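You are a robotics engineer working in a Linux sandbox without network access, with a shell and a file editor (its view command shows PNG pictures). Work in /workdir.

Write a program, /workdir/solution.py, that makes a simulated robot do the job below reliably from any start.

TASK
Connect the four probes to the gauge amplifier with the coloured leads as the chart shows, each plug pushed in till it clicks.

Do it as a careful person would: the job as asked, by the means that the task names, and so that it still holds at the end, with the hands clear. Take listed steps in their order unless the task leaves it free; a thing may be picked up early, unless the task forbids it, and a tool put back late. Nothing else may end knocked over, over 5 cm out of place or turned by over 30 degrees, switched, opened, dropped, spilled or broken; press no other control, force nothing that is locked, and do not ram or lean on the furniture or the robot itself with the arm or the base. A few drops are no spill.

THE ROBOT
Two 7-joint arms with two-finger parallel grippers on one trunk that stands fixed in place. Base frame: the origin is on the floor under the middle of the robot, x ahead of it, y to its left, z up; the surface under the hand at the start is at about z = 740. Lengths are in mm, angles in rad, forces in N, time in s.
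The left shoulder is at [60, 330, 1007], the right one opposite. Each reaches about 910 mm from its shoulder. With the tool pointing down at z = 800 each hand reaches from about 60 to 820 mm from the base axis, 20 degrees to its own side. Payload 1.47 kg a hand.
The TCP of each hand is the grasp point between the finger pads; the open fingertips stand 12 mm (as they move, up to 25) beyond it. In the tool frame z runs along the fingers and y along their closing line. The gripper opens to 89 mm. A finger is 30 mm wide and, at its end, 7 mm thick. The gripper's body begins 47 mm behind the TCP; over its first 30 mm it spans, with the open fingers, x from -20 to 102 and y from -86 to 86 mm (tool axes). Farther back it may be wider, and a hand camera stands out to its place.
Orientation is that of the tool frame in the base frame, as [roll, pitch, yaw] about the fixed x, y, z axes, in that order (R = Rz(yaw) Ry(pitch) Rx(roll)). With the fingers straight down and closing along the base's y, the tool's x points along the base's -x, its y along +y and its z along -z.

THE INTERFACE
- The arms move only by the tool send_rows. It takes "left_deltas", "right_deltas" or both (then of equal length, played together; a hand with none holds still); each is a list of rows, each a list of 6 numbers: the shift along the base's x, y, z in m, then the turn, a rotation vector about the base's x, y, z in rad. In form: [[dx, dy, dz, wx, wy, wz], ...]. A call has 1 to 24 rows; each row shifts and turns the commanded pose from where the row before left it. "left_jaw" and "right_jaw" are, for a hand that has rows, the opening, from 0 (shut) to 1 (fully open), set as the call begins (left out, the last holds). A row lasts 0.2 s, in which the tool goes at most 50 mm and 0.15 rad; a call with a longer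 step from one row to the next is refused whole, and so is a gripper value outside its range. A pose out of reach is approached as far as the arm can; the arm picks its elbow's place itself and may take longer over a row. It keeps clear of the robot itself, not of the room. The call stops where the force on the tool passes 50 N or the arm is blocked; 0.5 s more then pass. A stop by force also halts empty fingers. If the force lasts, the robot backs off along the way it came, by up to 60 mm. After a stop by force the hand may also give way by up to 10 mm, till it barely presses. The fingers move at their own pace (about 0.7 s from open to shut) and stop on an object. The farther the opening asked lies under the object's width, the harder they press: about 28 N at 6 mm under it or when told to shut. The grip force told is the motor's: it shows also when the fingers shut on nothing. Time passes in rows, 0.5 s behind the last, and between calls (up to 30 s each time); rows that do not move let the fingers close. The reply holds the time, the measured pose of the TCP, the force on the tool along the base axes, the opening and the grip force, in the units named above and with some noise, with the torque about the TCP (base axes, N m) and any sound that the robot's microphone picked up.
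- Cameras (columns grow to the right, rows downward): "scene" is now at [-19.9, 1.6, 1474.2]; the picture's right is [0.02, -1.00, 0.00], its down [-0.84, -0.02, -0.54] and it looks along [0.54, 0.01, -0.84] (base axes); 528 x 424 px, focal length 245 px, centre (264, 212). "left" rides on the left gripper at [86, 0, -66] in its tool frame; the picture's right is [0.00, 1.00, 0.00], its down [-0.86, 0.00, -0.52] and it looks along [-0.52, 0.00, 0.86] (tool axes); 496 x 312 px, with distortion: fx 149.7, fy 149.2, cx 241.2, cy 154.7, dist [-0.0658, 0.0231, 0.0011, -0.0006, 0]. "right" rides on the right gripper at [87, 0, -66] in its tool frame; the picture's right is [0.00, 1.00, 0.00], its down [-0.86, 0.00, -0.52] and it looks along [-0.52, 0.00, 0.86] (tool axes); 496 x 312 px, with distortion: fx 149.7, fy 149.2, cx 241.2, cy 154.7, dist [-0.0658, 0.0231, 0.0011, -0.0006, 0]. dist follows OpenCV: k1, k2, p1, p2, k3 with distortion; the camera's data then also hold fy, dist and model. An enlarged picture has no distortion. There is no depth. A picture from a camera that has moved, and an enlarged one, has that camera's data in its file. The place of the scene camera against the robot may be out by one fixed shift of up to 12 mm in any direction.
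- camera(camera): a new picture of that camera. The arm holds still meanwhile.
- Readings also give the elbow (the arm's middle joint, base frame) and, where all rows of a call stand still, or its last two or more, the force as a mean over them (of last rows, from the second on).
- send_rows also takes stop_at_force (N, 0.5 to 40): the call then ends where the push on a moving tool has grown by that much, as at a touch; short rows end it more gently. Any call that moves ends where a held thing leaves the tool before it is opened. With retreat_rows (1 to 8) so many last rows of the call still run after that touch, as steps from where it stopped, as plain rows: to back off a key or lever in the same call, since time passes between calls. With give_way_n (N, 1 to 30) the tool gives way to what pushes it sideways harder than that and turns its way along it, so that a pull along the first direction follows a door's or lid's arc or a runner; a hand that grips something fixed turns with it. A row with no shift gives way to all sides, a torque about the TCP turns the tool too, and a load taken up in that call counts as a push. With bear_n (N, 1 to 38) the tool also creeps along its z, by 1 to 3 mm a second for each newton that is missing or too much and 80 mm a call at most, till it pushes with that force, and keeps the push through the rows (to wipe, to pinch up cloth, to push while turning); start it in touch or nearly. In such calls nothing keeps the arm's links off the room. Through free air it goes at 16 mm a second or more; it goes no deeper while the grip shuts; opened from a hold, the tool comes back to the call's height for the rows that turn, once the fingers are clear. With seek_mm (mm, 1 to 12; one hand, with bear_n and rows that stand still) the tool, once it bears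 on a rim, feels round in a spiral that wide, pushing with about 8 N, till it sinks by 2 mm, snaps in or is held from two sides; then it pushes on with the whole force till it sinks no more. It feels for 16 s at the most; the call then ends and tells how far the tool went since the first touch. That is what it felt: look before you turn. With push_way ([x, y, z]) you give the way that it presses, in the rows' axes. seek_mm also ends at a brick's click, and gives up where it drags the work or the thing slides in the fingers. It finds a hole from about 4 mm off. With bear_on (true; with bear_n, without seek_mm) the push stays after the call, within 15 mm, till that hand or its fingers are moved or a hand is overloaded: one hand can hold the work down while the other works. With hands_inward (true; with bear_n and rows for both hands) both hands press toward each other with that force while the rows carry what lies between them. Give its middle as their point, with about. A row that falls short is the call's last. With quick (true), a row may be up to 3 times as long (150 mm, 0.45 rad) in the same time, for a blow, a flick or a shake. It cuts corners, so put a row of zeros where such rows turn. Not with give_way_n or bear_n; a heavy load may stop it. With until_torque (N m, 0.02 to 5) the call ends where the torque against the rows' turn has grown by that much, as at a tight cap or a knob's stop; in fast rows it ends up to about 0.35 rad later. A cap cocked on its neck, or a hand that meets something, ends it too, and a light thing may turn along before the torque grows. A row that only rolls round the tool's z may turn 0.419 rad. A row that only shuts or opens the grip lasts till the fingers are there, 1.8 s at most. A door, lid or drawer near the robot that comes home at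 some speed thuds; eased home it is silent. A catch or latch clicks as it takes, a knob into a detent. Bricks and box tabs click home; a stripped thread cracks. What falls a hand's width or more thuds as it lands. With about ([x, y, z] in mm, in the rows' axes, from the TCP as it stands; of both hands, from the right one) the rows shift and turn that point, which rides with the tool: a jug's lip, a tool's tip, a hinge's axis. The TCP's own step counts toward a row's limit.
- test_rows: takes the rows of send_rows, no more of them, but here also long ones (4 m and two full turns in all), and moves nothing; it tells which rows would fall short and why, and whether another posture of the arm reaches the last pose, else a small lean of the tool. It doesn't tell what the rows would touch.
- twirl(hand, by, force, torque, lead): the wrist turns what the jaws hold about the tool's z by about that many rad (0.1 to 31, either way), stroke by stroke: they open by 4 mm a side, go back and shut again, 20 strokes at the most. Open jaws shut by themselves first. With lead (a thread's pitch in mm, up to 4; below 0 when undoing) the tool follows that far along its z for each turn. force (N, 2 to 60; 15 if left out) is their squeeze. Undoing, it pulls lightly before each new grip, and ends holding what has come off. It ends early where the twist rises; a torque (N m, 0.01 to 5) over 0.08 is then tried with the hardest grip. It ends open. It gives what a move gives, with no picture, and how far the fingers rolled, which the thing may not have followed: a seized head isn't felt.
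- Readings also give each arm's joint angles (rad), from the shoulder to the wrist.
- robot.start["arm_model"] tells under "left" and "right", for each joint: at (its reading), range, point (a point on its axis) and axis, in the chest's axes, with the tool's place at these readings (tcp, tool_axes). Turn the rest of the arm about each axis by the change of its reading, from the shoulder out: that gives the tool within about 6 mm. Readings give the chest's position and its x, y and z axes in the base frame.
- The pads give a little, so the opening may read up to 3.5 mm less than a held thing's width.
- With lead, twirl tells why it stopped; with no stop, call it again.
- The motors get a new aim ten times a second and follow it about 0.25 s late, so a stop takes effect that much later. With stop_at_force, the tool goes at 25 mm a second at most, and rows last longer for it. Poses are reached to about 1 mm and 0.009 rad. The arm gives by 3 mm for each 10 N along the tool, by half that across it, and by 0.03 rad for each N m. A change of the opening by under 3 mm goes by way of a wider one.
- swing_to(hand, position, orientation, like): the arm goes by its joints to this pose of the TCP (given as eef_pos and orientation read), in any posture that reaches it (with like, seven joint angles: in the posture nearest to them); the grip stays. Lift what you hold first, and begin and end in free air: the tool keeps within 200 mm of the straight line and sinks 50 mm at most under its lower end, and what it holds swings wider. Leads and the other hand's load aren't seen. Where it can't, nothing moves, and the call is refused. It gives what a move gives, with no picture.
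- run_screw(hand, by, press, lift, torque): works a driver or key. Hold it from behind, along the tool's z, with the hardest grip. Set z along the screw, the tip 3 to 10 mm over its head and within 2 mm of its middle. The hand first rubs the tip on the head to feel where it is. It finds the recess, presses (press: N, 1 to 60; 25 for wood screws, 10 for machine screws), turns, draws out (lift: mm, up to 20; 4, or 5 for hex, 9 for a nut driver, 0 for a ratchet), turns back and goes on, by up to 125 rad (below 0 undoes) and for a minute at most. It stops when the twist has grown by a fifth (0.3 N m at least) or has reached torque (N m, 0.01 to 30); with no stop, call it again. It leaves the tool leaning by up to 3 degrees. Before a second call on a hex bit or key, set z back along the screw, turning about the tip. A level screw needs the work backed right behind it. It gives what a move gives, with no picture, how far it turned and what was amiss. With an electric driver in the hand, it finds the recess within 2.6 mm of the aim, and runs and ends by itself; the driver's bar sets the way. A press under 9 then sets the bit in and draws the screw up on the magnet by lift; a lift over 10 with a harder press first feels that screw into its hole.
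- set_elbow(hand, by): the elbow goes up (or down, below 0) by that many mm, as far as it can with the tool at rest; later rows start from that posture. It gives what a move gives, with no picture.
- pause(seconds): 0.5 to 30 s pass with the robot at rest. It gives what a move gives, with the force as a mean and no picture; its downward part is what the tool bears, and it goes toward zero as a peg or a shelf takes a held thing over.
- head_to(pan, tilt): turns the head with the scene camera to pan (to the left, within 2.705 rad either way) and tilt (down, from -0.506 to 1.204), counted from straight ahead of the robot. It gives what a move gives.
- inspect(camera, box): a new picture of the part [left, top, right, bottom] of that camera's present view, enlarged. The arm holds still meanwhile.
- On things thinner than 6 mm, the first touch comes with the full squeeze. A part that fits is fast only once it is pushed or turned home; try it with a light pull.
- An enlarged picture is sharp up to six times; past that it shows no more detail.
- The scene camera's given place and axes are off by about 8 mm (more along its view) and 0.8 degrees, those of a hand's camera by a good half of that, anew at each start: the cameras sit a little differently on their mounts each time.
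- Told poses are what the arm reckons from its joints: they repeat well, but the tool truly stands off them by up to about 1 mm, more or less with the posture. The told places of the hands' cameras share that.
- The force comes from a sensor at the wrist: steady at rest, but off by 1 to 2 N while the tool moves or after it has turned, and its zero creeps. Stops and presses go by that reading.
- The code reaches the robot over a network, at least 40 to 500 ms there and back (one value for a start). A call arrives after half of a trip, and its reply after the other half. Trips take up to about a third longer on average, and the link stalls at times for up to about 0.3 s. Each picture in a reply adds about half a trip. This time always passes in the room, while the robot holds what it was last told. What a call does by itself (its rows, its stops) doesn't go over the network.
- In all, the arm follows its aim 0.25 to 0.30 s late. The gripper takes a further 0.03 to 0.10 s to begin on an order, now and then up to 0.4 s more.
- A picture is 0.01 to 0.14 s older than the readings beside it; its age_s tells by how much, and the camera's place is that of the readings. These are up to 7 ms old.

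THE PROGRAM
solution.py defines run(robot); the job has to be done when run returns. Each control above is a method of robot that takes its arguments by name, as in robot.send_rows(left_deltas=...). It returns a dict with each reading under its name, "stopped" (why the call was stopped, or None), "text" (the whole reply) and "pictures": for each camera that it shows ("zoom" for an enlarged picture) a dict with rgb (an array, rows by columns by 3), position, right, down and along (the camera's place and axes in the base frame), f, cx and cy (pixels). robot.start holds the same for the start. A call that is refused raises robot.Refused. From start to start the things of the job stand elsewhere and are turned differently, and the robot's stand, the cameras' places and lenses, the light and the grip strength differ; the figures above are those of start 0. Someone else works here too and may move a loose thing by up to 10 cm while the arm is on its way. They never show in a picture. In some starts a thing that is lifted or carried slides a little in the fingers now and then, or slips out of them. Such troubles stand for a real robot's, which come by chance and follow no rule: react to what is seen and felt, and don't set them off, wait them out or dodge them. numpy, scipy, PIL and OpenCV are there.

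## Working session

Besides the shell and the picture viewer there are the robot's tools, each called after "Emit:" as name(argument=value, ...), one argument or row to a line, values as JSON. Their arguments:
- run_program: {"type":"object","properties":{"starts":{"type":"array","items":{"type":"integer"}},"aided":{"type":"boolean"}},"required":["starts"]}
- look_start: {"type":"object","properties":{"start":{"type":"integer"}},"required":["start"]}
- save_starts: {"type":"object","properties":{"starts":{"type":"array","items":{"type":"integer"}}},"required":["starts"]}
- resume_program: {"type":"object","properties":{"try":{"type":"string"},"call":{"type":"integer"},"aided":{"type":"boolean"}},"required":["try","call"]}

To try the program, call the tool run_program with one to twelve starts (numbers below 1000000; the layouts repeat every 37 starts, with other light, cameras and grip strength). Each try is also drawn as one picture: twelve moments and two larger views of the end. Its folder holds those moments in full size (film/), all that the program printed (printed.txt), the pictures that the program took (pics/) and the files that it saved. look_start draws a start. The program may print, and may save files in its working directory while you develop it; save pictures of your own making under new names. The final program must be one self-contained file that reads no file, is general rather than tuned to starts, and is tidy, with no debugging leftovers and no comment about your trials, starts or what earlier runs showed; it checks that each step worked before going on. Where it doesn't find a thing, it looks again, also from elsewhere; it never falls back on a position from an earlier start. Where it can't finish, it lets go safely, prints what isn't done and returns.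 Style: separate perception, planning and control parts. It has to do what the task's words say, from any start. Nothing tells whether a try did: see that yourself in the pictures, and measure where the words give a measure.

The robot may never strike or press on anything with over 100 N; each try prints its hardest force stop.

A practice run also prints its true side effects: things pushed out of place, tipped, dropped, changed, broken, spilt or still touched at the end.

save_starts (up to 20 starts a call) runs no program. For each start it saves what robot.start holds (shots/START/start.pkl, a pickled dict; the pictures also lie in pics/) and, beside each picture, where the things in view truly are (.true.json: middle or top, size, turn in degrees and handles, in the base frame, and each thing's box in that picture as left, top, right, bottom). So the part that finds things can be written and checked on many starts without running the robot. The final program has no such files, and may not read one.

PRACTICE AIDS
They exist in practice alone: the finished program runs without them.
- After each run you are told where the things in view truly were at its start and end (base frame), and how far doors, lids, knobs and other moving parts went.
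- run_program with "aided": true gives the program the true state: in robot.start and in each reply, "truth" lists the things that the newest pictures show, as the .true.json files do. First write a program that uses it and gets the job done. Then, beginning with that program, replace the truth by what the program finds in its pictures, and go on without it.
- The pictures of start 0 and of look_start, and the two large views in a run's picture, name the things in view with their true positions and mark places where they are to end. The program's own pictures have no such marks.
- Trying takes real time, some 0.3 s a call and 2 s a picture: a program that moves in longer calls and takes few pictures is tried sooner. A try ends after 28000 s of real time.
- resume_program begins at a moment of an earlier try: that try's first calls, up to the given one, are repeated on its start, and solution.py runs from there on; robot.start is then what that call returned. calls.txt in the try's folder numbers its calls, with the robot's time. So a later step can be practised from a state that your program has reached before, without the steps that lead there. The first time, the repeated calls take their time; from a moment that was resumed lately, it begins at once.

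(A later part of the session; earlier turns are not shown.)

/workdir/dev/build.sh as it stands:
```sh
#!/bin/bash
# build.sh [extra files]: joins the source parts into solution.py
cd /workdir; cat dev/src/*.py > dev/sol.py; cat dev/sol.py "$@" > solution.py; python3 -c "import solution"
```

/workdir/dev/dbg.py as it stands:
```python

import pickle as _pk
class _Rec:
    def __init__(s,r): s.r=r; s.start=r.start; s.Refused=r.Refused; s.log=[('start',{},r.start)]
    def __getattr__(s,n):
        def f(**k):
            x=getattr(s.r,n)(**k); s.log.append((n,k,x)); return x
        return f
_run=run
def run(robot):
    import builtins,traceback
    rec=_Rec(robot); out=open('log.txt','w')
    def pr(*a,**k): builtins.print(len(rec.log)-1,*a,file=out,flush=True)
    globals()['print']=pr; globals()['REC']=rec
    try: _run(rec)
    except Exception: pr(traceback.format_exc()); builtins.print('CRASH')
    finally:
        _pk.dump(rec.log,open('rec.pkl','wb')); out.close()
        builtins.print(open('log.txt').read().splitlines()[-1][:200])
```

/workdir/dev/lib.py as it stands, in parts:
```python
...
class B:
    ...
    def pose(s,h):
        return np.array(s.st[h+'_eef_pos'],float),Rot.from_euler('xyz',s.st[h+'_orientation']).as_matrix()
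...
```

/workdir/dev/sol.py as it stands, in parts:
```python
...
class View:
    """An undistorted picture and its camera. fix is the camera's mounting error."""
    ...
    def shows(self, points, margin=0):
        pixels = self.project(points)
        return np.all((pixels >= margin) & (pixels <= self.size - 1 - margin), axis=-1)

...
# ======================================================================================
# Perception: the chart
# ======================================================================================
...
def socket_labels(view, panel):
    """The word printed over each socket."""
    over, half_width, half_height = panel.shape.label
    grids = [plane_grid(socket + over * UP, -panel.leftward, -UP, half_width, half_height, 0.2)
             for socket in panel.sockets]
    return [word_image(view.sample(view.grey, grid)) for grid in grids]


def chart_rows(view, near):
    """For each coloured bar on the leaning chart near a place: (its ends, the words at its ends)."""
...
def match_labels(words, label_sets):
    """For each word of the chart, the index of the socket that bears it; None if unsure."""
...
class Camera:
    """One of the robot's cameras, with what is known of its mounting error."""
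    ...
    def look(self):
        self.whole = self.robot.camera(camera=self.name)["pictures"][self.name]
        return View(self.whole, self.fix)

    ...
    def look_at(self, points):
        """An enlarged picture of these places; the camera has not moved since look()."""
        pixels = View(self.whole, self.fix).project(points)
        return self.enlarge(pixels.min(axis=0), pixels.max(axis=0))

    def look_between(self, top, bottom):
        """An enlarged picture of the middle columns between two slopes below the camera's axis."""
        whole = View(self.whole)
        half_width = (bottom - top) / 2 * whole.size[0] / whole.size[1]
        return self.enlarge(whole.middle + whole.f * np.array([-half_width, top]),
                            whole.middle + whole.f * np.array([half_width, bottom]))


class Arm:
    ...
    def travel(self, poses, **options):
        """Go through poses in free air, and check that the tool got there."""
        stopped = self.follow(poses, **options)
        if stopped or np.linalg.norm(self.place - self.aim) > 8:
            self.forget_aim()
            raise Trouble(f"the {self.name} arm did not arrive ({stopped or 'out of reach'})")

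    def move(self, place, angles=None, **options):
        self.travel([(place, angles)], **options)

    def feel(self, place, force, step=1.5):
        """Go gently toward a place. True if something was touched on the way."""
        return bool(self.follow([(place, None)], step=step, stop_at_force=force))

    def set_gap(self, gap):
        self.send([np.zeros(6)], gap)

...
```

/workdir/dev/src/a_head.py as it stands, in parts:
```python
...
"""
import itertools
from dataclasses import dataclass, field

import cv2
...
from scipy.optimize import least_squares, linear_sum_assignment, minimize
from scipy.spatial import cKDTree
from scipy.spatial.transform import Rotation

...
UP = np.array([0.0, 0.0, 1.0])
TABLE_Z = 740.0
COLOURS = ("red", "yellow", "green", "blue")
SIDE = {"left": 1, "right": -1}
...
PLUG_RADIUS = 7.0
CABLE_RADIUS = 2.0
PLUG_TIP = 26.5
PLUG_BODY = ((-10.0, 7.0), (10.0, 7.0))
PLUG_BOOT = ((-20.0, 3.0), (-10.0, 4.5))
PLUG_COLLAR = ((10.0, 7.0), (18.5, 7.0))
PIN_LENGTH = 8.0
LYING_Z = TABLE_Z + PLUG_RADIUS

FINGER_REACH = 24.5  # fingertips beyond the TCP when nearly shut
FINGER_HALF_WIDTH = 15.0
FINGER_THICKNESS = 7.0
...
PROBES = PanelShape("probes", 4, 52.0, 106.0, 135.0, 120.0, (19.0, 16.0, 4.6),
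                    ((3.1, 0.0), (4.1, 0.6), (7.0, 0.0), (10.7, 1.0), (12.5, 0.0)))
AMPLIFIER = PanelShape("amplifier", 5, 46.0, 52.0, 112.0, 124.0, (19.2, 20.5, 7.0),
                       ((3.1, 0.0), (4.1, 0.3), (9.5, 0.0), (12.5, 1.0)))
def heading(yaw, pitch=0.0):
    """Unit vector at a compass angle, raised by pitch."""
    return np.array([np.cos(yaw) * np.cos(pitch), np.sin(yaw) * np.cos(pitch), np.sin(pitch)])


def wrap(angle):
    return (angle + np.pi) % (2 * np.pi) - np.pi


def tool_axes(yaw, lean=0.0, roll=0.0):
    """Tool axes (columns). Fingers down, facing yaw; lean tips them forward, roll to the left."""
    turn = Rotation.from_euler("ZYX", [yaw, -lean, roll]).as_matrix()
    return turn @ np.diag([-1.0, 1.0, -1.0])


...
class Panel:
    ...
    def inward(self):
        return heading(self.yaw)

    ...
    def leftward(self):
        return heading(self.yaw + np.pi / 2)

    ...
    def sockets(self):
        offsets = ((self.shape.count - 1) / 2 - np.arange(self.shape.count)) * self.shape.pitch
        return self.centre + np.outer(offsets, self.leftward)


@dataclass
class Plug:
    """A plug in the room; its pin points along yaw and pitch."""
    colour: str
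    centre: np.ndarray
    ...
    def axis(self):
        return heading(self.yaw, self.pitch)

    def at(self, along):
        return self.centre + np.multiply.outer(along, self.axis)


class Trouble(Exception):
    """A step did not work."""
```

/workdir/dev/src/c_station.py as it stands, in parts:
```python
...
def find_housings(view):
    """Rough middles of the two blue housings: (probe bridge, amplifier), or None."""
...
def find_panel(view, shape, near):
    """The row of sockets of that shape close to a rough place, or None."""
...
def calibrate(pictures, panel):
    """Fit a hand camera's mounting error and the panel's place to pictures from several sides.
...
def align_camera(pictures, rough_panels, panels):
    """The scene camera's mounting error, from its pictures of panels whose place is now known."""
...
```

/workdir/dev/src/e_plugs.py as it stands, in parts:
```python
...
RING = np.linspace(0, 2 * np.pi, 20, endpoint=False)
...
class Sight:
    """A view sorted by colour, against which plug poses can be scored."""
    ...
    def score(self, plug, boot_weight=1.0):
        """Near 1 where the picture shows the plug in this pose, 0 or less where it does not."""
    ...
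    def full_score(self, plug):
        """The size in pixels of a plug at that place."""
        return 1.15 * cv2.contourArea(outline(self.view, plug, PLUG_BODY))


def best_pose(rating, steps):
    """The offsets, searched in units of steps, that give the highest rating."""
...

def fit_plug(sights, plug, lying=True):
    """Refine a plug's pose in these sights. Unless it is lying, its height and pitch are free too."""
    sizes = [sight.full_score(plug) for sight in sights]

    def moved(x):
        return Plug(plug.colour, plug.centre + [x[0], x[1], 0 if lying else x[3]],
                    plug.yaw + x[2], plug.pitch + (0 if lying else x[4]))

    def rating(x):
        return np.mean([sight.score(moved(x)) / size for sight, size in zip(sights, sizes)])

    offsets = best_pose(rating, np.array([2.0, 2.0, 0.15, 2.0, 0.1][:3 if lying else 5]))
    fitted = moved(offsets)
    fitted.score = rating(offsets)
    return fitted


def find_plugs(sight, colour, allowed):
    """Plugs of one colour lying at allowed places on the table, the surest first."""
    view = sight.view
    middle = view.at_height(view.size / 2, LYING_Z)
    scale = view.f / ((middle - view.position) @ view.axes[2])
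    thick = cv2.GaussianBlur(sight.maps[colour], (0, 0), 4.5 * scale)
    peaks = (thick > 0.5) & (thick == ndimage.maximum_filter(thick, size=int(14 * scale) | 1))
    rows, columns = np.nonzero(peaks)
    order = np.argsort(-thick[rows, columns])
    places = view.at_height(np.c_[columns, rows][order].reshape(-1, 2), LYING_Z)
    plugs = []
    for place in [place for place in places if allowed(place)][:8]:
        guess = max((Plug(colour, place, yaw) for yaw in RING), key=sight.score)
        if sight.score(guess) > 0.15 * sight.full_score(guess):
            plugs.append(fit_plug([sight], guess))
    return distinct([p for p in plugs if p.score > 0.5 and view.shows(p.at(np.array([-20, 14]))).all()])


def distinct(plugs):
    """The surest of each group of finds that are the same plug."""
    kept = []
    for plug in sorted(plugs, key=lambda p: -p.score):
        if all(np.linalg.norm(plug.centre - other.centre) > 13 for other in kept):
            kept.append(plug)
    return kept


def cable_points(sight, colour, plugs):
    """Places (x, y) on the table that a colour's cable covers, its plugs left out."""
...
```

View /workdir/pics/z.png

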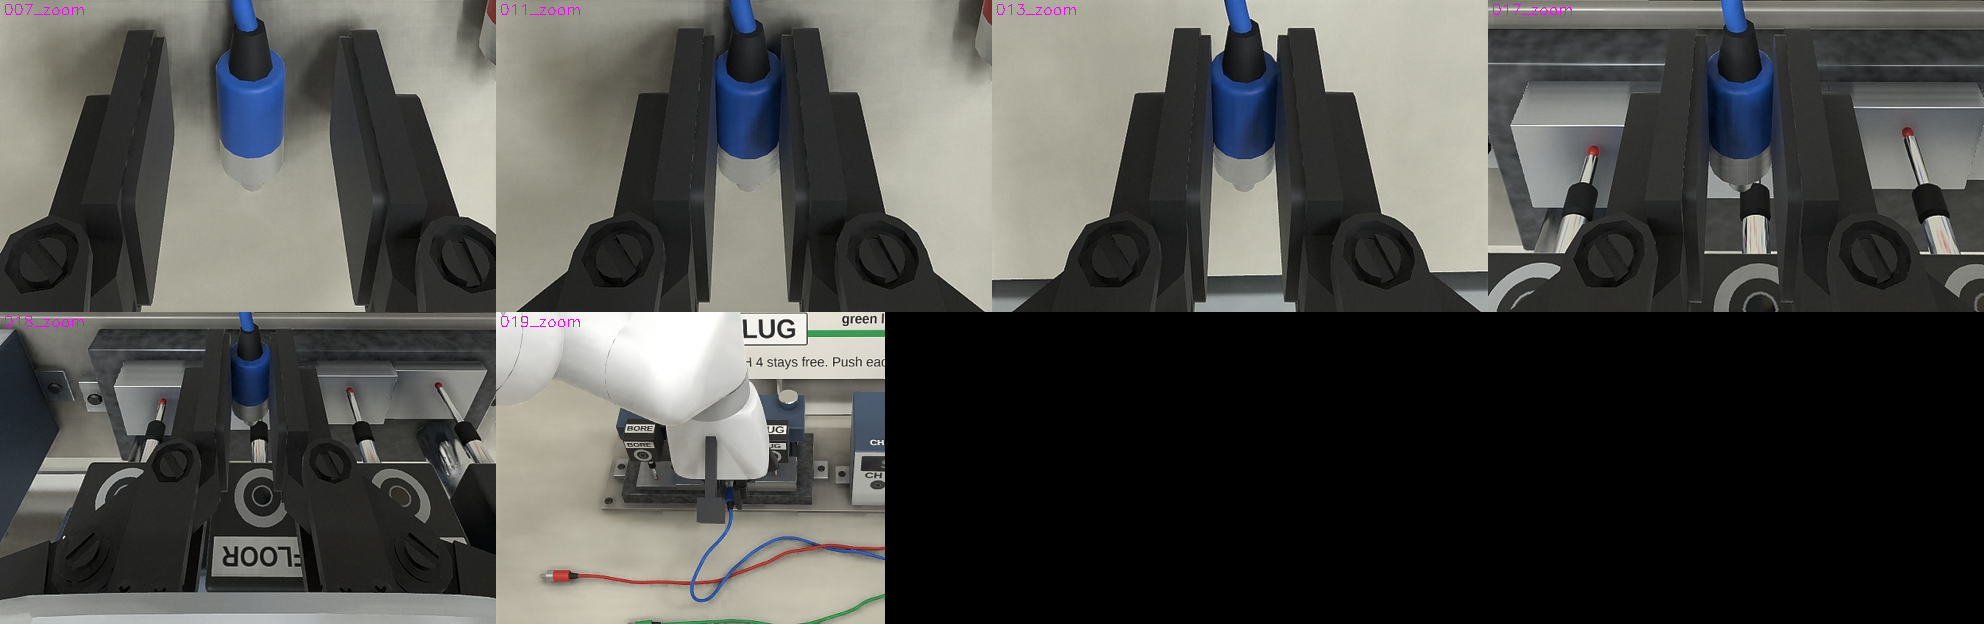

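```bash
cd /workdir && python3 - <<'E'
p='dev/src/a_head.py'; s=open(p).read()
s=s.replace('''import itertools
from dataclasses import dataclass, field
''','''from collections import Counter, namedtuple
from dataclasses import dataclass, field, replace
''').replace("from scipy.spatial import cKDTree\n","")
s=s.replace('''PIN_LENGTH = 8.0
''','''PIN_LENGTH = 8.0
LEAD_LENGTH = 570.0
''')
s=s.replace('''        return self.centre + np.outer(offsets, self.leftward)
''','''        return self.centre + np.outer(offsets, self.leftward)

    def local(self, points):
        """Places as (behind the face, left of the middle, over the table)."""
        foot = np.array([*self.centre[:2], TABLE_Z])
        return (np.asarray(points) - foot) @ np.array([self.inward, self.leftward, UP]).T
''')
s=s.replace('''class Trouble(Exception):''','''End = namedtuple("End", "colour hand")  # one end of a lead, and the hand that plugs it in


@dataclass
class Station:
    """The panel that each hand serves, each end's socket in it, and the ends plugged in."""
    panels: dict
    wiring: dict
    seated: set = field(default_factory=set)

    @property
    def centre(self):
        return np.mean([panel.centre for panel in self.panels.values()], axis=0)

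    def socket(self, end):
        return self.panels[end.hand].sockets[self.wiring[end]]

    def seat(self, end):
        """How that end's plug stands when it is home."""
        panel = self.panels[end.hand]
        return Plug(end.colour, self.socket(end) - (PLUG_TIP - PIN_LENGTH) * panel.inward, panel.yaw)

    def on_bench(self, place):
        """Whether a loose plug can lie at that place."""
        spots = [panel.local(place) for panel in self.panels.values()]
        return (all(behind < -4 or abs(aside) > 150 for behind, aside, _ in spots)
                and any(-420 < behind < 150 and abs(aside) < 520 for behind, aside, _ in spots))


@dataclass
class Layout:
    """What lies on the table: plugs, and for each colour the places (x, y) its cable covers."""
    plugs: list
    cables: dict


class Trouble(Exception):''')
open(p,'w').write(s)

p='dev/src/e_plugs.py'; s=open(p).read()
a=s.index('def fit_plug('); b=s.index('def find_plugs(')
s=s[:a]+'''def fit_lying(sight, guess):
    """Refine the pose of a plug that lies on the table."""
    size = sight.full_score(guess)

    def moved(x):
        return replace(guess, centre=guess.centre + [x[0], x[1], 0], yaw=guess.yaw + x[2])

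    plug = moved(best_pose(lambda x: sight.score(moved(x)) / size, np.array([2.0, 2.0, 0.15])))
    return replace(plug, score=sight.score(plug) / size)


def fit_held(sight, guess):
    """Refine the pose of a plug between the fingers, where it can slide and tip but not swing."""
    size = sight.full_score(guess)
    ways = np.array([heading(guess.yaw), heading(guess.yaw + np.pi / 2), UP])
    usual = np.array([3.0, 1.0, 2.0, 0.1])

    def moved(x):
        return replace(guess, centre=guess.centre + x[:3] @ ways, pitch=guess.pitch + x[3])

    def rating(x):
        return sight.score(moved(x)) / size - 0.01 * np.sum(np.sqrt(1 + (x / usual) ** 2))

    rough = max((np.array([along, 0, 0, pitch]) for along in range(-15, 16, 3)
                 for pitch in (-0.4, -0.2, 0.0, 0.2, 0.4)), key=rating)
    plug = moved(rough + best_pose(lambda x: rating(rough + x), usual))
    return replace(plug, score=sight.score(plug) / size)


'''+s[b:]
s=s.replace("fit_plug([sight], guess)","fit_lying(sight, guess)").replace("p.score > 0.5 and","p.score > 0.42 and")
s=s.replace('''def distinct(plugs):''','''def distinct(plugs):''')
s+='''def see_layout(sights, station):
    """The loose plugs and the cables that these sights show."""
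    plugs = [plug for colour in COLOURS for plug in distinct(
        [plug for sight in sights for plug in find_plugs(sight, colour, station.on_bench)])]
    cables = {colour: np.vstack([cable_points(sight, colour, plugs) for sight in sights])
              for colour in COLOURS}
    return Layout(plugs, cables)


def trace_cable(plug, layout, length):
    """Places (x, y) along the cable that leaves a plug, about 6 mm apart."""
    points = layout.cables[plug.colour]
    line, way = [plug.at(PLUG_BOOT[0][0])[:2]], -plug.axis[:2]
    while length > 0:
        offsets = points - line[-1]
        distances = np.linalg.norm(offsets, axis=1)
        ahead = offsets @ way > 0.75 * distances
        rings = (ahead & (np.abs(distances - stride) < 1.5) for stride in (6, 12, 18))
        ring = next((ring for ring in rings if ring.sum() > 2), None)
        if ring is None:
            break
        stride = np.median(offsets[ring], axis=0)
        line.append(line[-1] + stride)
        length -= np.linalg.norm(stride)
        way = way + stride / np.linalg.norm(stride)
        way /= np.linalg.norm(way)
    return np.array(line)


'''
open(p,'w').write(s)
E
cat > dev/src/f_plan.py <<'E'
# ======================================================================================
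# Planning
# ======================================================================================

GRIP_BEHIND = 4.0  # the TCP behind the middle of a held plug's body
GRIP_OVER = 19.0  # the TCP over a held plug's axis
TOUCH_Z = TABLE_Z + FINGER_REACH
HOVER_Z = TABLE_Z + 92.0
CLEAR_Z = TABLE_Z + 200.0  # the fingers pass over the whole station
TURN_DISTANCE = 130.0  # before the sockets, where the hand can turn freely

# The gripper's outline: height over the TCP, half width beside the opening, half depth.
GRIPPER = np.array([(-FINGER_REACH, 7, 15), (0, 14, 15), (17, 19, 15), (32, 39, 16), (47, 51, 20),
                    (67, 51, 24), (110, 51, 40), (140, 51, 50)])
HAND_CAMERA = np.mgrid[66:103:12, -22:23:11, -85:-46:19].reshape(3, -1).T


@dataclass
class Pinch:
    """Where the fingers close: the tool's pose, the opening before, and the width they meet."""
    place: np.ndarray
    yaw: float
    gap: float
    width: float

    @property
    def angles(self):
        return self.yaw, 0.0, 0.0


def gripper_points(place, angles, gap):
    """Points on the skin of the gripper and its camera."""
    heights = np.arange(GRIPPER[0, 0], GRIPPER[-1, 0], 7.0)[:, None]
    turn = np.linspace(0, 2 * np.pi, 48, endpoint=False)
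    rounded = (np.abs(np.cos(turn)) ** 3 + np.abs(np.sin(turn)) ** 3) ** (-1 / 3)
    x = np.interp(heights, GRIPPER[:, 0], GRIPPER[:, 2]) * rounded * np.cos(turn)
    y = (np.interp(heights, GRIPPER[:, 0], GRIPPER[:, 1]) + gap / 2) * rounded * np.sin(turn)
    skin = np.stack(np.broadcast_arrays(x, y, -heights), axis=-1).reshape(-1, 3)
    return place + np.vstack([skin, HAND_CAMERA]) @ tool_axes(*angles).T


def fits(station, place, angles, gap, plugged=None):
    """Whether the gripper stays off the housings, their base plate and the plugs in them."""
    points = gripper_points(place, angles, gap)
    for hand, panel in station.panels.items():
        shape, local = panel.shape, panel.local(points)
        boxes = [((-3, -shape.half_width - 3, -50), (200, shape.half_width + 3, shape.top + 3)),
                 ((-11, -155, -50), (200, 155, 7))]
        for end in station.seated if plugged is None else plugged:
            if end.hand == hand:
                aside = panel.local(station.socket(end))[1]
                boxes.append(((-52, aside - 11, -50), (0, aside + 11, shape.height + 11)))
        if any(np.all((local > low) & (local < high), axis=1).any() for low, high in boxes):
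            return False
    return True


def footprint(plug):
    """Places (x, y) that a lying plug covers."""
    side = heading(plug.yaw + np.pi / 2)
    profile = np.array([*PLUG_BOOT, *PLUG_BODY, PLUG_COLLAR[1], (PLUG_TIP, 3.0)])
    along = np.linspace(profile[0, 0], PLUG_TIP, 32)
    across = np.outer(np.interp(along, *profile.T), np.linspace(-1, 1, 9))
    return (plug.at(along)[:, None] + across[..., None] * side).reshape(-1, 3)[:, :2]


def clutter(layout, plug, cables=COLOURS):
    """Places (x, y) covered by the other plugs and by the cables of these colours."""
    return np.vstack([np.zeros((0, 2))] + [layout.cables[colour] for colour in cables]
                     + [footprint(other) for other in layout.plugs if other is not plug])


def elbow_room(pinch, points):
    """How far these places (x, y) stay from the open fingers and the space between them."""
    ways = np.array([heading(pinch.yaw)[:2], heading(pinch.yaw + np.pi / 2)[:2]])
    beyond = (np.abs((points - pinch.place[:2]) @ ways.T)
              - [FINGER_HALF_WIDTH, pinch.gap / 2 + FINGER_THICKNESS]).max(axis=1)
    specks = 5
    return np.partition(beyond, specks)[specks] if len(beyond) > specks else np.inf


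def plug_pinch(plug, gap=24.0):
    return Pinch(plug.at(-GRIP_BEHIND) + GRIP_OVER * UP, plug.yaw, gap, 2 * PLUG_RADIUS)


def wrist_reaches(hand, yaw):
    return abs(wrap(yaw - SIDE[hand] * np.radians(115))) < np.radians(160)


def plan_grip(station, layout, end, plug):
    """A grip from which the plug can be pushed in, or None if there is no room for one."""
    for gap in (24.0, 19.0):
        pinch = plug_pinch(plug, gap)
        if (wrist_reaches(end.hand, plug.yaw) and fits(station, pinch.place, pinch.angles, gap)
                and elbow_room(pinch, clutter(layout, plug)) > 0.5):
            return pinch
    return None


def hemmed_in(station, plug):
    """Whether the plug would be out of reach once the sockets are filled."""
    pinch = plug_pinch(plug)
    return not fits(station, pinch.place, pinch.angles, pinch.gap, station.wiring)


def loose_pinches(layout, plug):
    """Ways to take hold of a plug or its cable just to move it: (pinch, what must be clear)."""
    others = [colour for colour in COLOURS if colour != plug.colour]
    yield plug_pinch(plug, 20.0), clutter(layout, plug)
    line = trace_cable(plug, layout, 150)
    for before, middle, after in zip(line[1:], line[3:], line[5:]):
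        yaw = np.arctan2(*(before - after)[::-1])
        yield (Pinch(np.array([*middle, TOUCH_Z]), yaw, 12.0, 2 * CABLE_RADIUS),
               clutter(layout, plug, others))


def plan_shift(station, layout, end, plug):
    """A pinch on the plug or its cable and a clear place to take it to: (pinch, place), or None."""
    for pinch, obstacles in loose_pinches(layout, plug):
        if not wrist_reaches(end.hand, pinch.yaw):
            pinch.yaw += np.pi
        if fits(station, pinch.place, pinch.angles, pinch.gap) and elbow_room(pinch, obstacles) > 0.5:
            return pinch, pinch.place + clear_spot(station, layout, end, plug) - plug.centre
    return None


def clear_spot(station, layout, end, plug):
    """A place near a plug where it could lie, as it is turned now, with room to grip it."""
    panel, obstacles = station.panels[end.hand], clutter(layout, plug)

    def merit(shift):
        there = replace(plug, centre=np.array([*(plug.centre + shift)[:2], LYING_Z]))
        room = min(elbow_room(plug_pinch(there), obstacles), 20.0)
        toward_edge = max(0.0, -panel.local(there.centre)[0] - 240)
        stretch = max(0.0, shift @ plug.axis)
        return (room - 0.05 * np.linalg.norm(shift) - 0.3 * stretch - toward_edge
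                - 40 * hemmed_in(station, there))

    shift = max((length * heading(yaw) for length in (35, 55, 80, 105, 130) for yaw in RING), key=merit)
    return np.array([*(plug.centre + shift)[:2], LYING_Z])


def plan_rake(station, layout, end, plug):
    """Where the shut fingers can reach down behind a lead that lies close to the housings.

    Returns the tool's (place, angles) with the fingers on the table, or None.
    """
    panel = station.panels[end.hand]
    angles = (panel.yaw, np.radians(16), 0.0)
    heel = tool_axes(*angles) @ [FINGER_HALF_WIDTH, 0, FINGER_REACH]
    line = np.vstack([plug.centre[:2], trace_cable(plug, layout, 150)])
    lead = np.vstack([footprint(plug), line + CABLE_RADIUS * panel.inward[:2]])
    for target in line:
        abreast = lead[np.abs((lead - target) @ panel.leftward[:2]) < FINGER_THICKNESS + 4]
        behind = ((abreast - target) @ panel.inward[:2]).max() + 4
        place = np.array([*target, TABLE_Z]) + behind * panel.inward - heel
        if fits(station, place + 3 * UP, angles, 0.0):
            return place, angles
    return None


def plan_hover(station, end, plug):
    """A pose over a plug, or as near as the station allows, from which the hand camera sees it."""
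    yaw = plug.yaw if wrist_reaches(end.hand, plug.yaw) else plug.yaw + SIDE[end.hand] * np.pi / 2
    place = np.array([*plug.at(-GRIP_BEHIND)[:2], HOVER_Z])
    while not fits(station, place - 5 * UP, (yaw, 0.0, 0.0), 30.0):
        place -= 5 * station.panels[end.hand].inward
    return place, (yaw, 0.0, 0.0)


def assign_ends(station, layout):
    """Which loose plug goes to which free socket: {end: plug}."""
    loose = {}
    for colour in COLOURS:
        ends = [End(colour, hand) for hand in SIDE if End(colour, hand) not in station.seated]
        plugs = [plug for plug in layout.plugs if plug.colour == colour]
        plugs.sort(key=lambda p: -p.score - 0.1 * len(trace_cable(p, layout, 30)))
        plugs = sorted(plugs[:len(ends)], key=lambda p: -p.centre[1])
        if len(plugs) == 1 and len(ends) == 2 and plugs[0].centre[1] < station.centre[1]:
            ends.reverse()
        loose.update(zip(ends, plugs))
    return loose


def choose_end(station, layout, loose, attempts):
    """The end to work on next: those near the sockets first, then from the middle outward."""
    def cost(end):
        plug = loose[end]
        far_ends = [p for e, p in loose.items() if e.colour == end.colour and e != end]
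        dragging = sum(max(0.0, np.linalg.norm(p.centre - station.socket(end)) - 0.85 * LEAD_LENGTH)
                       for p in far_ends)
        return (abs(plug.centre[1] - station.centre[1]) + dragging - 1500 * hemmed_in(station, plug)
                + 400 * (plan_grip(station, layout, end, plug) is None)
                + 600 * max(0, attempts[end] - 2))

    return min(loose, key=cost)


def would_block(station, loose, end):
    """Whether this end, plugged in, would be in the way of getting at another loose plug."""
    panel = station.panels[end.hand]
    return any(hemmed_in(station, plug)
               and abs((plug.centre - station.socket(end)) @ panel.leftward) < 170
               for other, plug in loose.items() if other != end)


E
cat > dev/src/n_hand.py <<'E'
# ======================================================================================
# Control: handling the leads
# ======================================================================================

class Hand(Arm):
    """An arm with the skills of the job. Each skill raises Trouble if it did not work."""

    OPEN = 24.0
    PUSH = 20.0
    STAND_OFF = 16.0  # of the pin from the socket while the plug is looked at
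    AIM_OFFSETS = ((0, 0), (0, 0), (0, 2.5), (0, -2.5), (2.5, 0), (-2.5, 0))  # (left, up)
    PANEL_VIEWS = ((0, 25, 175, 135), (40, 25, 185, 140), (30, 40, 190, 90), (0, 40, 175, 80),
                   (0, 0, 110, 170))  # yaw and lean in degrees, the camera before and over the row

    def __init__(self, robot, name):
        super().__init__(robot, name)
        self.neutral = None

    def fly(self, place, angles, **options):
        """Go up, across above everything, and down to a pose."""
        over = np.array([place[0], place[1], max(place[2], CLEAR_Z)])
        up = np.array([*self.aim[:2], max(self.aim[2], CLEAR_Z)])
        self.travel([(up, None), (over, angles), (place, angles)], **options)

    def park(self):
        self.fly([350.0, self.side * 450.0, 1020.0], (self.side * 0.5, 0.0, 0.0))

    def view_panel(self, panel):
        """Pictures of a row of sockets from several sides, the first from the front."""
        pictures = []
        for yaw, lean, before, over in self.PANEL_VIEWS:
            angles = (panel.yaw + self.side * np.radians(yaw), np.radians(lean), 0.0)
            lens = panel.centre - before * heading(angles[0]) + over * UP
            go = self.move if pictures else self.fly
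            go(lens - tool_axes(*angles) @ self.mount_place, angles, gap=self.OPEN, settle=2)
            pictures.append(self.camera.look_between(-0.6, 0.4).picture)
        return pictures

    def look_down(self):
        sight = Sight(self.camera.look_between(-0.9, 0.3))
        self.neutral = sight.neutral
        return sight

    def look_in_hand(self, colour):
        """The held plug's pose in the room."""
        view = self.camera.look_between(0.05, 0.6)
        yaw, lean, _ = self.angles
        guess = Plug(colour, self.place + self.axes @ [-GRIP_BEHIND, 0, GRIP_OVER], yaw, lean)
        plug = fit_held(Sight(view, self.neutral), guess)
        print("DBG held", np.round((plug.centre - guess.centre) @ self.axes * [-1, 1, -1], 1), round(np.degrees(plug.pitch - lean), 1), round(plug.score, 2), self.gap)
        if plug.score < 0.35 or self.gap < 9:
            raise Trouble("the plug is no longer in the fingers")
        return plug

    def touch_table(self, place):
        """Come down till the fingertips all but rest on the table; place is where they should."""
        if not self.feel(place + 4 * UP, 6, step=3.0):
            self.feel(place - 3 * UP, 4, step=0.8)
        if self.place[2] > place[2] + 2.5:
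            raise Trouble("something is under the fingers")
        self.move(self.place + 0.4 * UP)

    def take(self, pinch):
        """Come down round a plug or a cable and close on it."""
        self.travel([(np.array([*pinch.place[:2], self.aim[2]]), pinch.angles),
                     (pinch.place + 30 * UP, None)], gap=pinch.gap, step=20.0)
        if pinch.place[2] <= TOUCH_Z:
            self.touch_table(pinch.place)
        elif self.feel(pinch.place, 6, step=2.5) and self.place[2] > pinch.place[2] + 2:
            raise Trouble("something is under the fingers")
        self.set_gap(0.0)
        print("DBG take", np.round(self.place - pinch.place, 1), self.gap, self.force)
        if not pinch.width - 3.3 < self.gap < pinch.width + 1.5:
            raise Trouble(f"the fingers closed to {self.gap:.0f} mm, not {pinch.width:.0f} mm")

    def let_go(self, gap=OPEN):
        self.set_gap(gap)
        self.move(self.aim + 40 * UP, step=15.0, settle=1)

    def lay_down(self, place, angles=None):
        """Take what is held to a place on the table and leave it there."""
        height = max(self.aim[2], place[2] + 22)
        self.travel([(np.array([*self.aim[:2], height]), None), (np.array([*place[:2], height]), angles),
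                     (place + 15 * UP, None)], step=15.0)
        self.feel(place + UP, 6, step=2.5)
        self.let_go(min(self.gap + 10, self.OPEN))

    def rake(self, place, angles, stroke):
        """Set the shut fingers on the table and draw them along it."""
        self.fly(place + 40 * UP, angles, gap=0.0)
        self.touch_table(place)
        self.feel(self.aim + stroke, 15, step=5.0)
        self.move(self.aim - 6 * stroke / np.linalg.norm(stroke) + 2 * UP)

    def carry(self, panel, socket):
        """Bring the plug just taken from the table before its socket, pointing at it."""
        ready = socket - (self.STAND_OFF + PLUG_TIP + GRIP_BEHIND) * panel.inward + GRIP_OVER * UP
        lifted = self.aim + 25 * UP
        too_near = max(0.0, TURN_DISTANCE + panel.local(lifted)[0])
        self.travel([(lifted, None), (lifted + 15 * UP - too_near * panel.inward, None),
                     (socket - TURN_DISTANCE * panel.inward + (GRIP_OVER + 25) * UP, (panel.yaw, 0, 0)),
                     (ready + 25 * UP, None), (ready, None)], step=22.0, settle=2)

    def push(self, panel, travel):
        """Push the held plug toward the panel, then ease off. True if it clicked."""
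        heard = len(self.sounds)
        for further in (travel + 3.5, 3.0):
            stopped = self.feel(self.aim + further * panel.inward, self.PUSH, step=1.3)
            clicked = any("snap" in sound or "click" in sound for sound in self.sounds[heard:])
            print("DBG push", np.round(panel.local(self.place), 1), self.force, stopped, self.sounds[heard:])
            if stopped or clicked:
                break
        self.move(self.place)
        return clicked

    def plug_in(self, panel, socket, colour):
        """Line the held plug up with the socket and push it in till it clicks."""
        for left, up in self.AIM_OFFSETS:
            plug = self.look_in_hand(colour)
            tip = (plug.at(PLUG_TIP) - self.place) @ self.axes
            lean = self.angles[1] - plug.pitch
            if -tip[0] < FINGER_HALF_WIDTH + PIN_LENGTH + 1 or not -0.2 < lean < 0.4:
                raise Trouble("the plug has slid in the fingers")
            angles = (panel.yaw, lean if abs(lean) > 0.05 else 0.0, 0.0)
            at_mouth = socket + left * panel.leftward + up * UP - tool_axes(*angles) @ tip
            self.move(at_mouth - 6 * panel.inward, angles, step=8.0)
            if self.push(panel, 6 + PIN_LENGTH):
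                return
            self.move(at_mouth - self.STAND_OFF * panel.inward, step=5.0, settle=2)
        raise Trouble("the plug did not click in")

    def sees_seated(self, seat):
        """Whether the hand camera, from just above, shows a plug in its seat."""
        plug = fit_held(Sight(self.camera.look_between(-0.2, 0.35), self.neutral), seat)
        print("DBG seated", np.round(plug.centre - seat.centre, 1), round(np.degrees(plug.pitch), 1), round(plug.score, 2))
        return plug.score > 0.35 and np.linalg.norm(plug.centre - seat.centre) < 5


E
cat > dev/src/p_job.py <<'E'
# ======================================================================================
# The job
# ======================================================================================

class Job:
    HEAD_POSES = ((0.0, 0.95), (0.0, 0.75), (0.3, 0.9), (-0.3, 0.9))
    MOST_ATTEMPTS = 8

    def __init__(self, robot):
        self.robot = robot
        self.scene = Camera(robot, "scene")
        self.hands = {name: Hand(robot, name) for name in SIDE}
        self.station = None
        self.attempts = Counter()

    def look_around(self, find, what):
        """What find() gives, from the first head pose where it gives anything."""
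        for pan, tilt in self.HEAD_POSES:
            self.robot.head_to(pan=pan, tilt=tilt)
            found = find(self.scene.look())
            if found:
                return found
        raise Trouble(f"{what} could not be made out")

    def spot_panels(self, overview):
        """Both rows of sockets as the scene camera has them: [(panel, picture)], left first."""
        found = []
        for shape, middle in zip((PROBES, AMPLIFIER), find_housings(overview) or ()):
            near = np.array([middle[0] - 60, middle[1], TABLE_Z + shape.height])
            view = self.scene.look_at([near + [0, 160, -30], near + [0, -160, 60]])
            found.append((find_panel(view, shape, near), view.picture))
        if any(panel is None for panel, _ in found):
            return None
        return sorted(found, key=lambda item: -item[0].centre[1])

    def measure_panel(self, hand, rough):
        """A panel's exact place and its labels, from the hand camera, which this also calibrates."""
        pictures = []
        for shift in (0.0, 25.0, -25.0):
            pictures = hand.view_panel(replace(rough, centre=rough.centre + shift * rough.leftward)) + pictures
            fix, panel, sightings, spread = calibrate(pictures, rough)
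            print("DBG cal", hand.name, np.round(fix, 3), np.round(panel.centre, 1), sightings, round(spread, 2))
            if sightings >= 3 * rough.shape.count and spread < 0.6:
                hand.camera.fix = fix
                hand.park()
                return panel, [socket_labels(View(pictures[0], fix), panel)]
        raise Trouble(f"the sockets of the {rough.shape.name} could not be measured")

    def read_chart(self, panels, labels):
        """The socket for each end of each lead, or None if the chart is not read for sure."""
        near = np.mean([panel.centre for panel in panels.values()], axis=0) + [255, 0, 100]
        rows = chart_rows(self.scene.look_at([near + [-70, 340, -120], near + [70, -340, 140]]), near)
        if len(rows) < len(COLOURS):
            return None
        wiring = {}
        for hand, panel in panels.items():
            column = 0 if panel.shape is PROBES else 1
            indices = match_labels([rows[colour][1][column] for colour in COLOURS], labels[hand])
            if indices is None:
                return None
            wiring.update({End(colour, hand): index for colour, index in zip(COLOURS, indices)})
        return wiring

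    def find_station(self):
        rough, pictures = zip(*self.look_around(self.spot_panels, "the probes and the amplifier"))
        panels, labels = {}, {}
        for (name, hand), panel in zip(self.hands.items(), rough):
            panels[name], labels[name] = self.measure_panel(hand, panel)
        self.scene.fix = align_camera(pictures, rough, list(panels.values()))
        wiring = self.look_around(lambda _: self.read_chart(panels, labels), "the chart")
        print("DBG", np.round(self.scene.fix, 3), list(wiring.values()))
        self.station = Station(panels, wiring)

    def survey(self):
        """The whole table before the station, from the scene camera."""
        x, y, _ = self.station.centre
        halves = [[[x - 220, y + side * 560, TABLE_Z], [x - 140, y - side * 40, TABLE_Z]]
                  for side in SIDE.values()]
        return see_layout([Sight(self.scene.look_at(half)) for half in halves], self.station)

    def close_look(self, end, plug):
        """Bring the hand over a plug and see it anew: (plug, what lies round it)."""
        hand = self.hands[end.hand]
        for _ in range(3):
            hand.fly(*plan_hover(self.station, end, plug), gap=hand.OPEN, settle=2)
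            sight = hand.look_down()
            layout = see_layout([sight], self.station)
            seen = min((p for p in layout.plugs if p.colour == end.colour), default=None,
                       key=lambda p: np.linalg.norm(p.centre - plug.centre))
            if seen is None:
                break
            print("DBG close", np.round(seen.centre, 1), np.round(seen.centre - plug.centre, 1), round(np.degrees(seen.yaw)), round(np.degrees(wrap(seen.yaw - plug.yaw))), round(seen.score, 2))
            if np.linalg.norm(seen.centre - plug.centre) < 15 and abs(wrap(seen.yaw - plug.yaw)) < 0.5:
                return seen, layout, sight.view
            plug = seen
        raise Trouble("the plug is not where it was")

    def connect(self, end, grip):
        hand, panel = self.hands[end.hand], self.station.panels[end.hand]
        hand.take(grip)
        hand.carry(panel, self.station.socket(end))
        try:
            hand.plug_in(panel, self.station.socket(end), end.colour)
        except Trouble:
            hand.move(hand.aim + 25 * UP)
            hand.move(hand.aim - 90 * panel.inward)
            hand.lay_down(grip.place - max(0.0, TURN_DISTANCE + panel.local(grip.place)[0]) * panel.inward, grip.angles)
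            raise
        hand.let_go()
        if not hand.sees_seated(self.station.seat(end)):
            raise Trouble("the plug did not stay in its socket")
        self.station.seated.add(end)

    def work_on(self, end, loose, overall):
        """Plug an end in or, where it cannot be gripped or has to wait, move it into the clear."""
        station, hand = self.station, self.hands[end.hand]
        plug, layout, view = self.close_look(end, loose[end])
        layout = merged(layout, view, overall)
        grip = plan_grip(station, layout, end, plug)
        if grip and not would_block(station, loose, end):
            self.connect(end, grip)
            return
        shift = plan_shift(station, layout, end, plug)
        if shift:
            print("DBG shift", shift)
            hand.take(shift[0])
            hand.lay_down(shift[1])
            return
        rake = plan_rake(station, layout, end, plug)
        if rake is None:
            raise Trouble("there is no room for the fingers")
        print("DBG rake", rake)
        hand.rake(*rake, -80 * station.panels[end.hand].inward)

    def connect_all(self):
        while len(self.station.seated) < len(self.station.wiring):
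            layout = self.survey()
            loose = {end: plug for end, plug in assign_ends(self.station, layout).items()
                     if self.attempts[end] < self.MOST_ATTEMPTS}
            if not loose:
                raise Trouble("no plug is left that can be handled")
            end = choose_end(self.station, layout, loose, self.attempts)
            print("DBG ---", end.colour, end.hand, len(loose), len(layout.plugs), round(self.hands["left"].reply["t"]))
            self.attempts[end] += 1
            hand = self.hands[end.hand]
            try:
                self.work_on(end, loose, layout)
            except Trouble as trouble:
                print(f"{end.colour} lead, {end.hand} end: {trouble}")
                hand.set_gap(hand.OPEN)
            hand.park()

    def run(self):
        try:
            for hand in self.hands.values():
                hand.park()
            self.find_station()
            self.connect_all()
            print("All four leads are connected as the chart shows.")
        except Trouble as trouble:
            print(f"Not done: {trouble}.")


def run(robot):
    Job(robot).run()
E
cat >> dev/src/e_plugs.py <<'E'
def merged(close, view, overall):
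    """A close look's layout, filled up from the overall one where that view does not reach."""
    def outside(points):
        return ~view.shows(np.c_[points, np.full(len(points), TABLE_Z)], 4)

    plugs = [plug for plug in overall.plugs if outside(footprint(plug)).any()
             and all(np.linalg.norm(plug.centre - other.centre) > 15 for other in close.plugs)]
    cables = {colour: np.vstack([close.cables[colour], points[outside(points)]])
              for colour, points in overall.cables.items()}
    return Layout(close.plugs + plugs, cables)


E
dev/build.sh dev/dbg.py
```

```text
(no output)
```

Emit:
run_program(
  starts=[0,1,3,12],
  aided=true,
)

```text
start 0: the program ran to its end; ended at 395 s after 213 calls; force stops 1, the hardest at 50 N; side effects: none; picture: runs/013_start0/film.png
truly, at the start (base frame, mm): red lead middle [415.0, 41.0, 745.0]; red plug middle [392.0, 324.0, 747.0], turned 179.0 degrees; red plug middle [451.0, -241.0, 747.0], turned 1.0 degrees; yellow lead middle [305.0, 79.0, 742.0]; yellow plug middle [310.0, 365.0, 747.0], turned 3.0 degrees; yellow plug middle [301.0, -207.0, 747.0], turned 3.0 degrees; blue lead middle [438.0, 76.0, 742.0]; blue plug middle [444.0, 354.0, 747.0], turned 178.0 degrees; blue plug middle [435.0, -202.0, 747.0], turned 0.0 degrees; green lead middle [363.0, -60.0, 743.0]; green plug middle [325.0, 215.0, 747.0], turned -172.0 degrees; green plug middle [410.0, -333.0, 747.0], turned 11.0 degrees; wiring chart middle [765.0, -63.0, 908.0], turned -89.0 degrees
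truly, at the end (base frame, mm): red lead middle [381.0, 53.0, 744.0]; red plug middle [403.0, 338.0, 747.0], turned 171.0 degrees; red plug middle [366.0, -232.0, 747.0], turned 169.0 degrees; yellow lead middle [288.0, 74.0, 744.0]; yellow plug middle [291.0, 359.0, 747.0], turned -5.0 degrees; yellow plug middle [308.0, -211.0, 747.0], turned -177.0 degrees; blue lead middle [444.0, 108.0, 745.0]; blue plug middle [504.0, 366.0, 747.0], turned -177.0 degrees; blue plug middle [265.0, -76.0, 747.0], turned -70.0 degrees; green lead middle [349.0, -80.0, 743.0]; green plug middle [200.0, 146.0, 747.0], turned -140.0 degrees; green plug middle [410.0, -340.0, 747.0], turned 10.0 degrees
213 Not done: the left arm did not arrive (stopped in row 3 (left hand): the force on the tool passed its limit at 50 N (the readings are from after the stop); the commanded pose is now the measured o

start 1: the program ran to its end; ended at 492 s after 275 calls; force stops 0; side effects: pw red lead a on the floor; pw yellow lead a on the floor; pw blue lead a on the floor; pw green lead a on the floor; pw yellow lead b is still touched; picture: runs/013_start1/film.png
truly, at the start (base frame, mm): red lead middle [481.0, -24.0, 742.0]; red plug middle [475.0, 262.0, 747.0], turned -179.0 degrees; red plug middle [491.0, -309.0, 747.0], turned 2.0 degrees; yellow lead middle [363.0, 18.0, 742.0]; yellow plug middle [346.0, 304.0, 747.0], turned 7.0 degrees; yellow plug middle [380.0, -267.0, 747.0], turned 7.0 degrees; blue lead middle [551.0, -106.0, 744.0]; blue plug middle [585.0, 165.0, 747.0], turned 163.0 degrees; blue plug middle [559.0, -383.0, 747.0], turned 4.0 degrees; green lead middle [544.0, 64.0, 743.0]; green plug middle [539.0, 340.0, 747.0], turned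 0.0 degrees; green plug middle [575.0, -205.0, 747.0], turned -149.0 degrees
truly, at the end (base frame, mm): red lead middle [283.0, -84.0, 28.0]; red plug middle [300.0, -274.0, 7.0], turned 155.0 degrees; red plug middle [107.0, -128.0, 55.0], turned 118.0 degrees; yellow lead middle [224.0, -268.0, 30.0]; yellow plug middle [310.0, -528.0, 7.0], turned -172.0 degrees; yellow plug middle [97.0, -104.0, 155.0], turned -4.0 degrees; blue lead middle [262.0, -296.0, 19.0]; blue plug middle [287.0, -532.0, 7.0], turned 161.0 degrees; blue plug middle [70.0, -156.0, 53.0], turned 83.0 degrees; green lead middle [219.0, -128.0, 30.0]; green plug middle [236.0, -352.0, 7.0], turned 123.0 degrees; green plug middle [126.0, -148.0, 56.0], turned 162.0 degrees
275 Not done: no plug is left that can be handled.

start 3: the program ran to its end; ended at 1243 s after 733 calls; force stops 5, the hardest at 60 N; side effects: pw yellow lead b is still touched; pw yellow lead is still touched; picture: runs/013_start3/film.png
truly, at the start (base frame, mm): red lead middle [479.0, 43.0, 743.0]; red plug middle [528.0, 325.0, 747.0], turned 161.0 degrees; red plug middle [440.0, -238.0, 747.0], turned 176.0 degrees; yellow lead middle [346.0, 71.0, 742.0]; yellow plug middle [379.0, 355.0, 747.0], turned -3.0 degrees; yellow plug middle [313.0, -213.0, 747.0], turned -3.0 degrees; blue lead middle [464.0, -32.0, 743.0]; blue plug middle [427.0, 240.0, 747.0], turned 8.0 degrees; blue plug middle [461.0, -307.0, 747.0], turned 1.0 degrees; green lead middle [436.0, 92.0, 742.0]; green plug middle [489.0, 365.0, 747.0], turned 164.0 degrees; green plug middle [390.0, -181.0, 747.0], turned -6.0 degrees
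truly, at the end (base frame, mm): red lead middle [386.0, 57.0, 742.0]; red plug middle [430.0, 330.0, 747.0], turned 137.0 degrees; red plug middle [430.0, -218.0, 747.0], turned 25.0 degrees; yellow lead middle [405.0, -114.0, 749.0]; yellow plug middle [296.0, 76.0, 747.0], turned 69.0 degrees; yellow plug middle [268.0, -303.0, 747.0], turned 121.0 degrees; blue lead middle [482.0, -53.0, 747.0]; blue plug middle [387.0, 144.0, 747.0], turned -108.0 degrees; blue plug middle [378.0, -283.0, 747.0], turned -39.0 degrees; green lead middle [353.0, 129.0, 743.0]; green plug middle [378.0, 405.0, 747.0], turned 178.0 degrees; green plug middle [322.0, -146.0, 747.0], turned 46.0 degrees; data tag middle [410.0, 810.0, 757.0], turned -90.0 degrees
733 Not done: the right arm did not arrive (out of reach).

start 12: the program ran to its end; ended at 769 s after 468 calls; force stops 0; side effects: none; picture: runs/013_start12/film.png
truly, at the start (base frame, mm): red lead middle [383.0, 27.0, 742.0]; red plug middle [390.0, 313.0, 747.0], turned 178.0 degrees; red plug middle [380.0, -258.0, 747.0], turned 0.0 degrees; yellow lead middle [348.0, -93.0, 744.0]; yellow plug middle [481.0, 111.0, 749.0], turned 64.0 degrees; yellow plug middle [339.0, -369.0, 747.0], turned 0.0 degrees; blue lead middle [445.0, 18.0, 742.0]; blue plug middle [425.0, 295.0, 747.0], turned -177.0 degrees; blue plug middle [470.0, -259.0, 747.0], turned 6.0 degrees; green lead middle [321.0, 33.0, 742.0]; green plug middle [318.0, 308.0, 747.0], turned -170.0 degrees; green plug middle [300.0, -241.0, 747.0], turned 6.0 degrees; wiring chart middle [765.0, 9.0, 908.0], turned -92.0 degrees
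truly, at the end (base frame, mm): red lead middle [307.0, 129.0, 744.0]; red plug middle [328.0, 409.0, 747.0], turned 159.0 degrees; red plug middle [289.0, -154.0, 747.0], turned -11.0 degrees; yellow lead middle [287.0, -34.0, 742.0]; yellow plug middle [310.0, 251.0, 747.0], turned 179.0 degrees; yellow plug middle [245.0, -315.0, 747.0], turned 20.0 degrees; blue lead middle [320.0, 72.0, 744.0]; blue plug middle [367.0, 342.0, 747.0], turned -18.0 degrees; blue plug middle [274.0, -199.0, 747.0], turned 148.0 degrees; green lead middle [293.0, 14.0, 745.0]; green plug middle [303.0, 292.0, 747.0], turned -173.0 degrees; green plug middle [259.0, -255.0, 747.0], turned 161.0 degrees; rest post middle [435.0, 810.0, 778.0], turned -90.0 degrees
468 Not done: the right arm did not arrive (out of reach).
```

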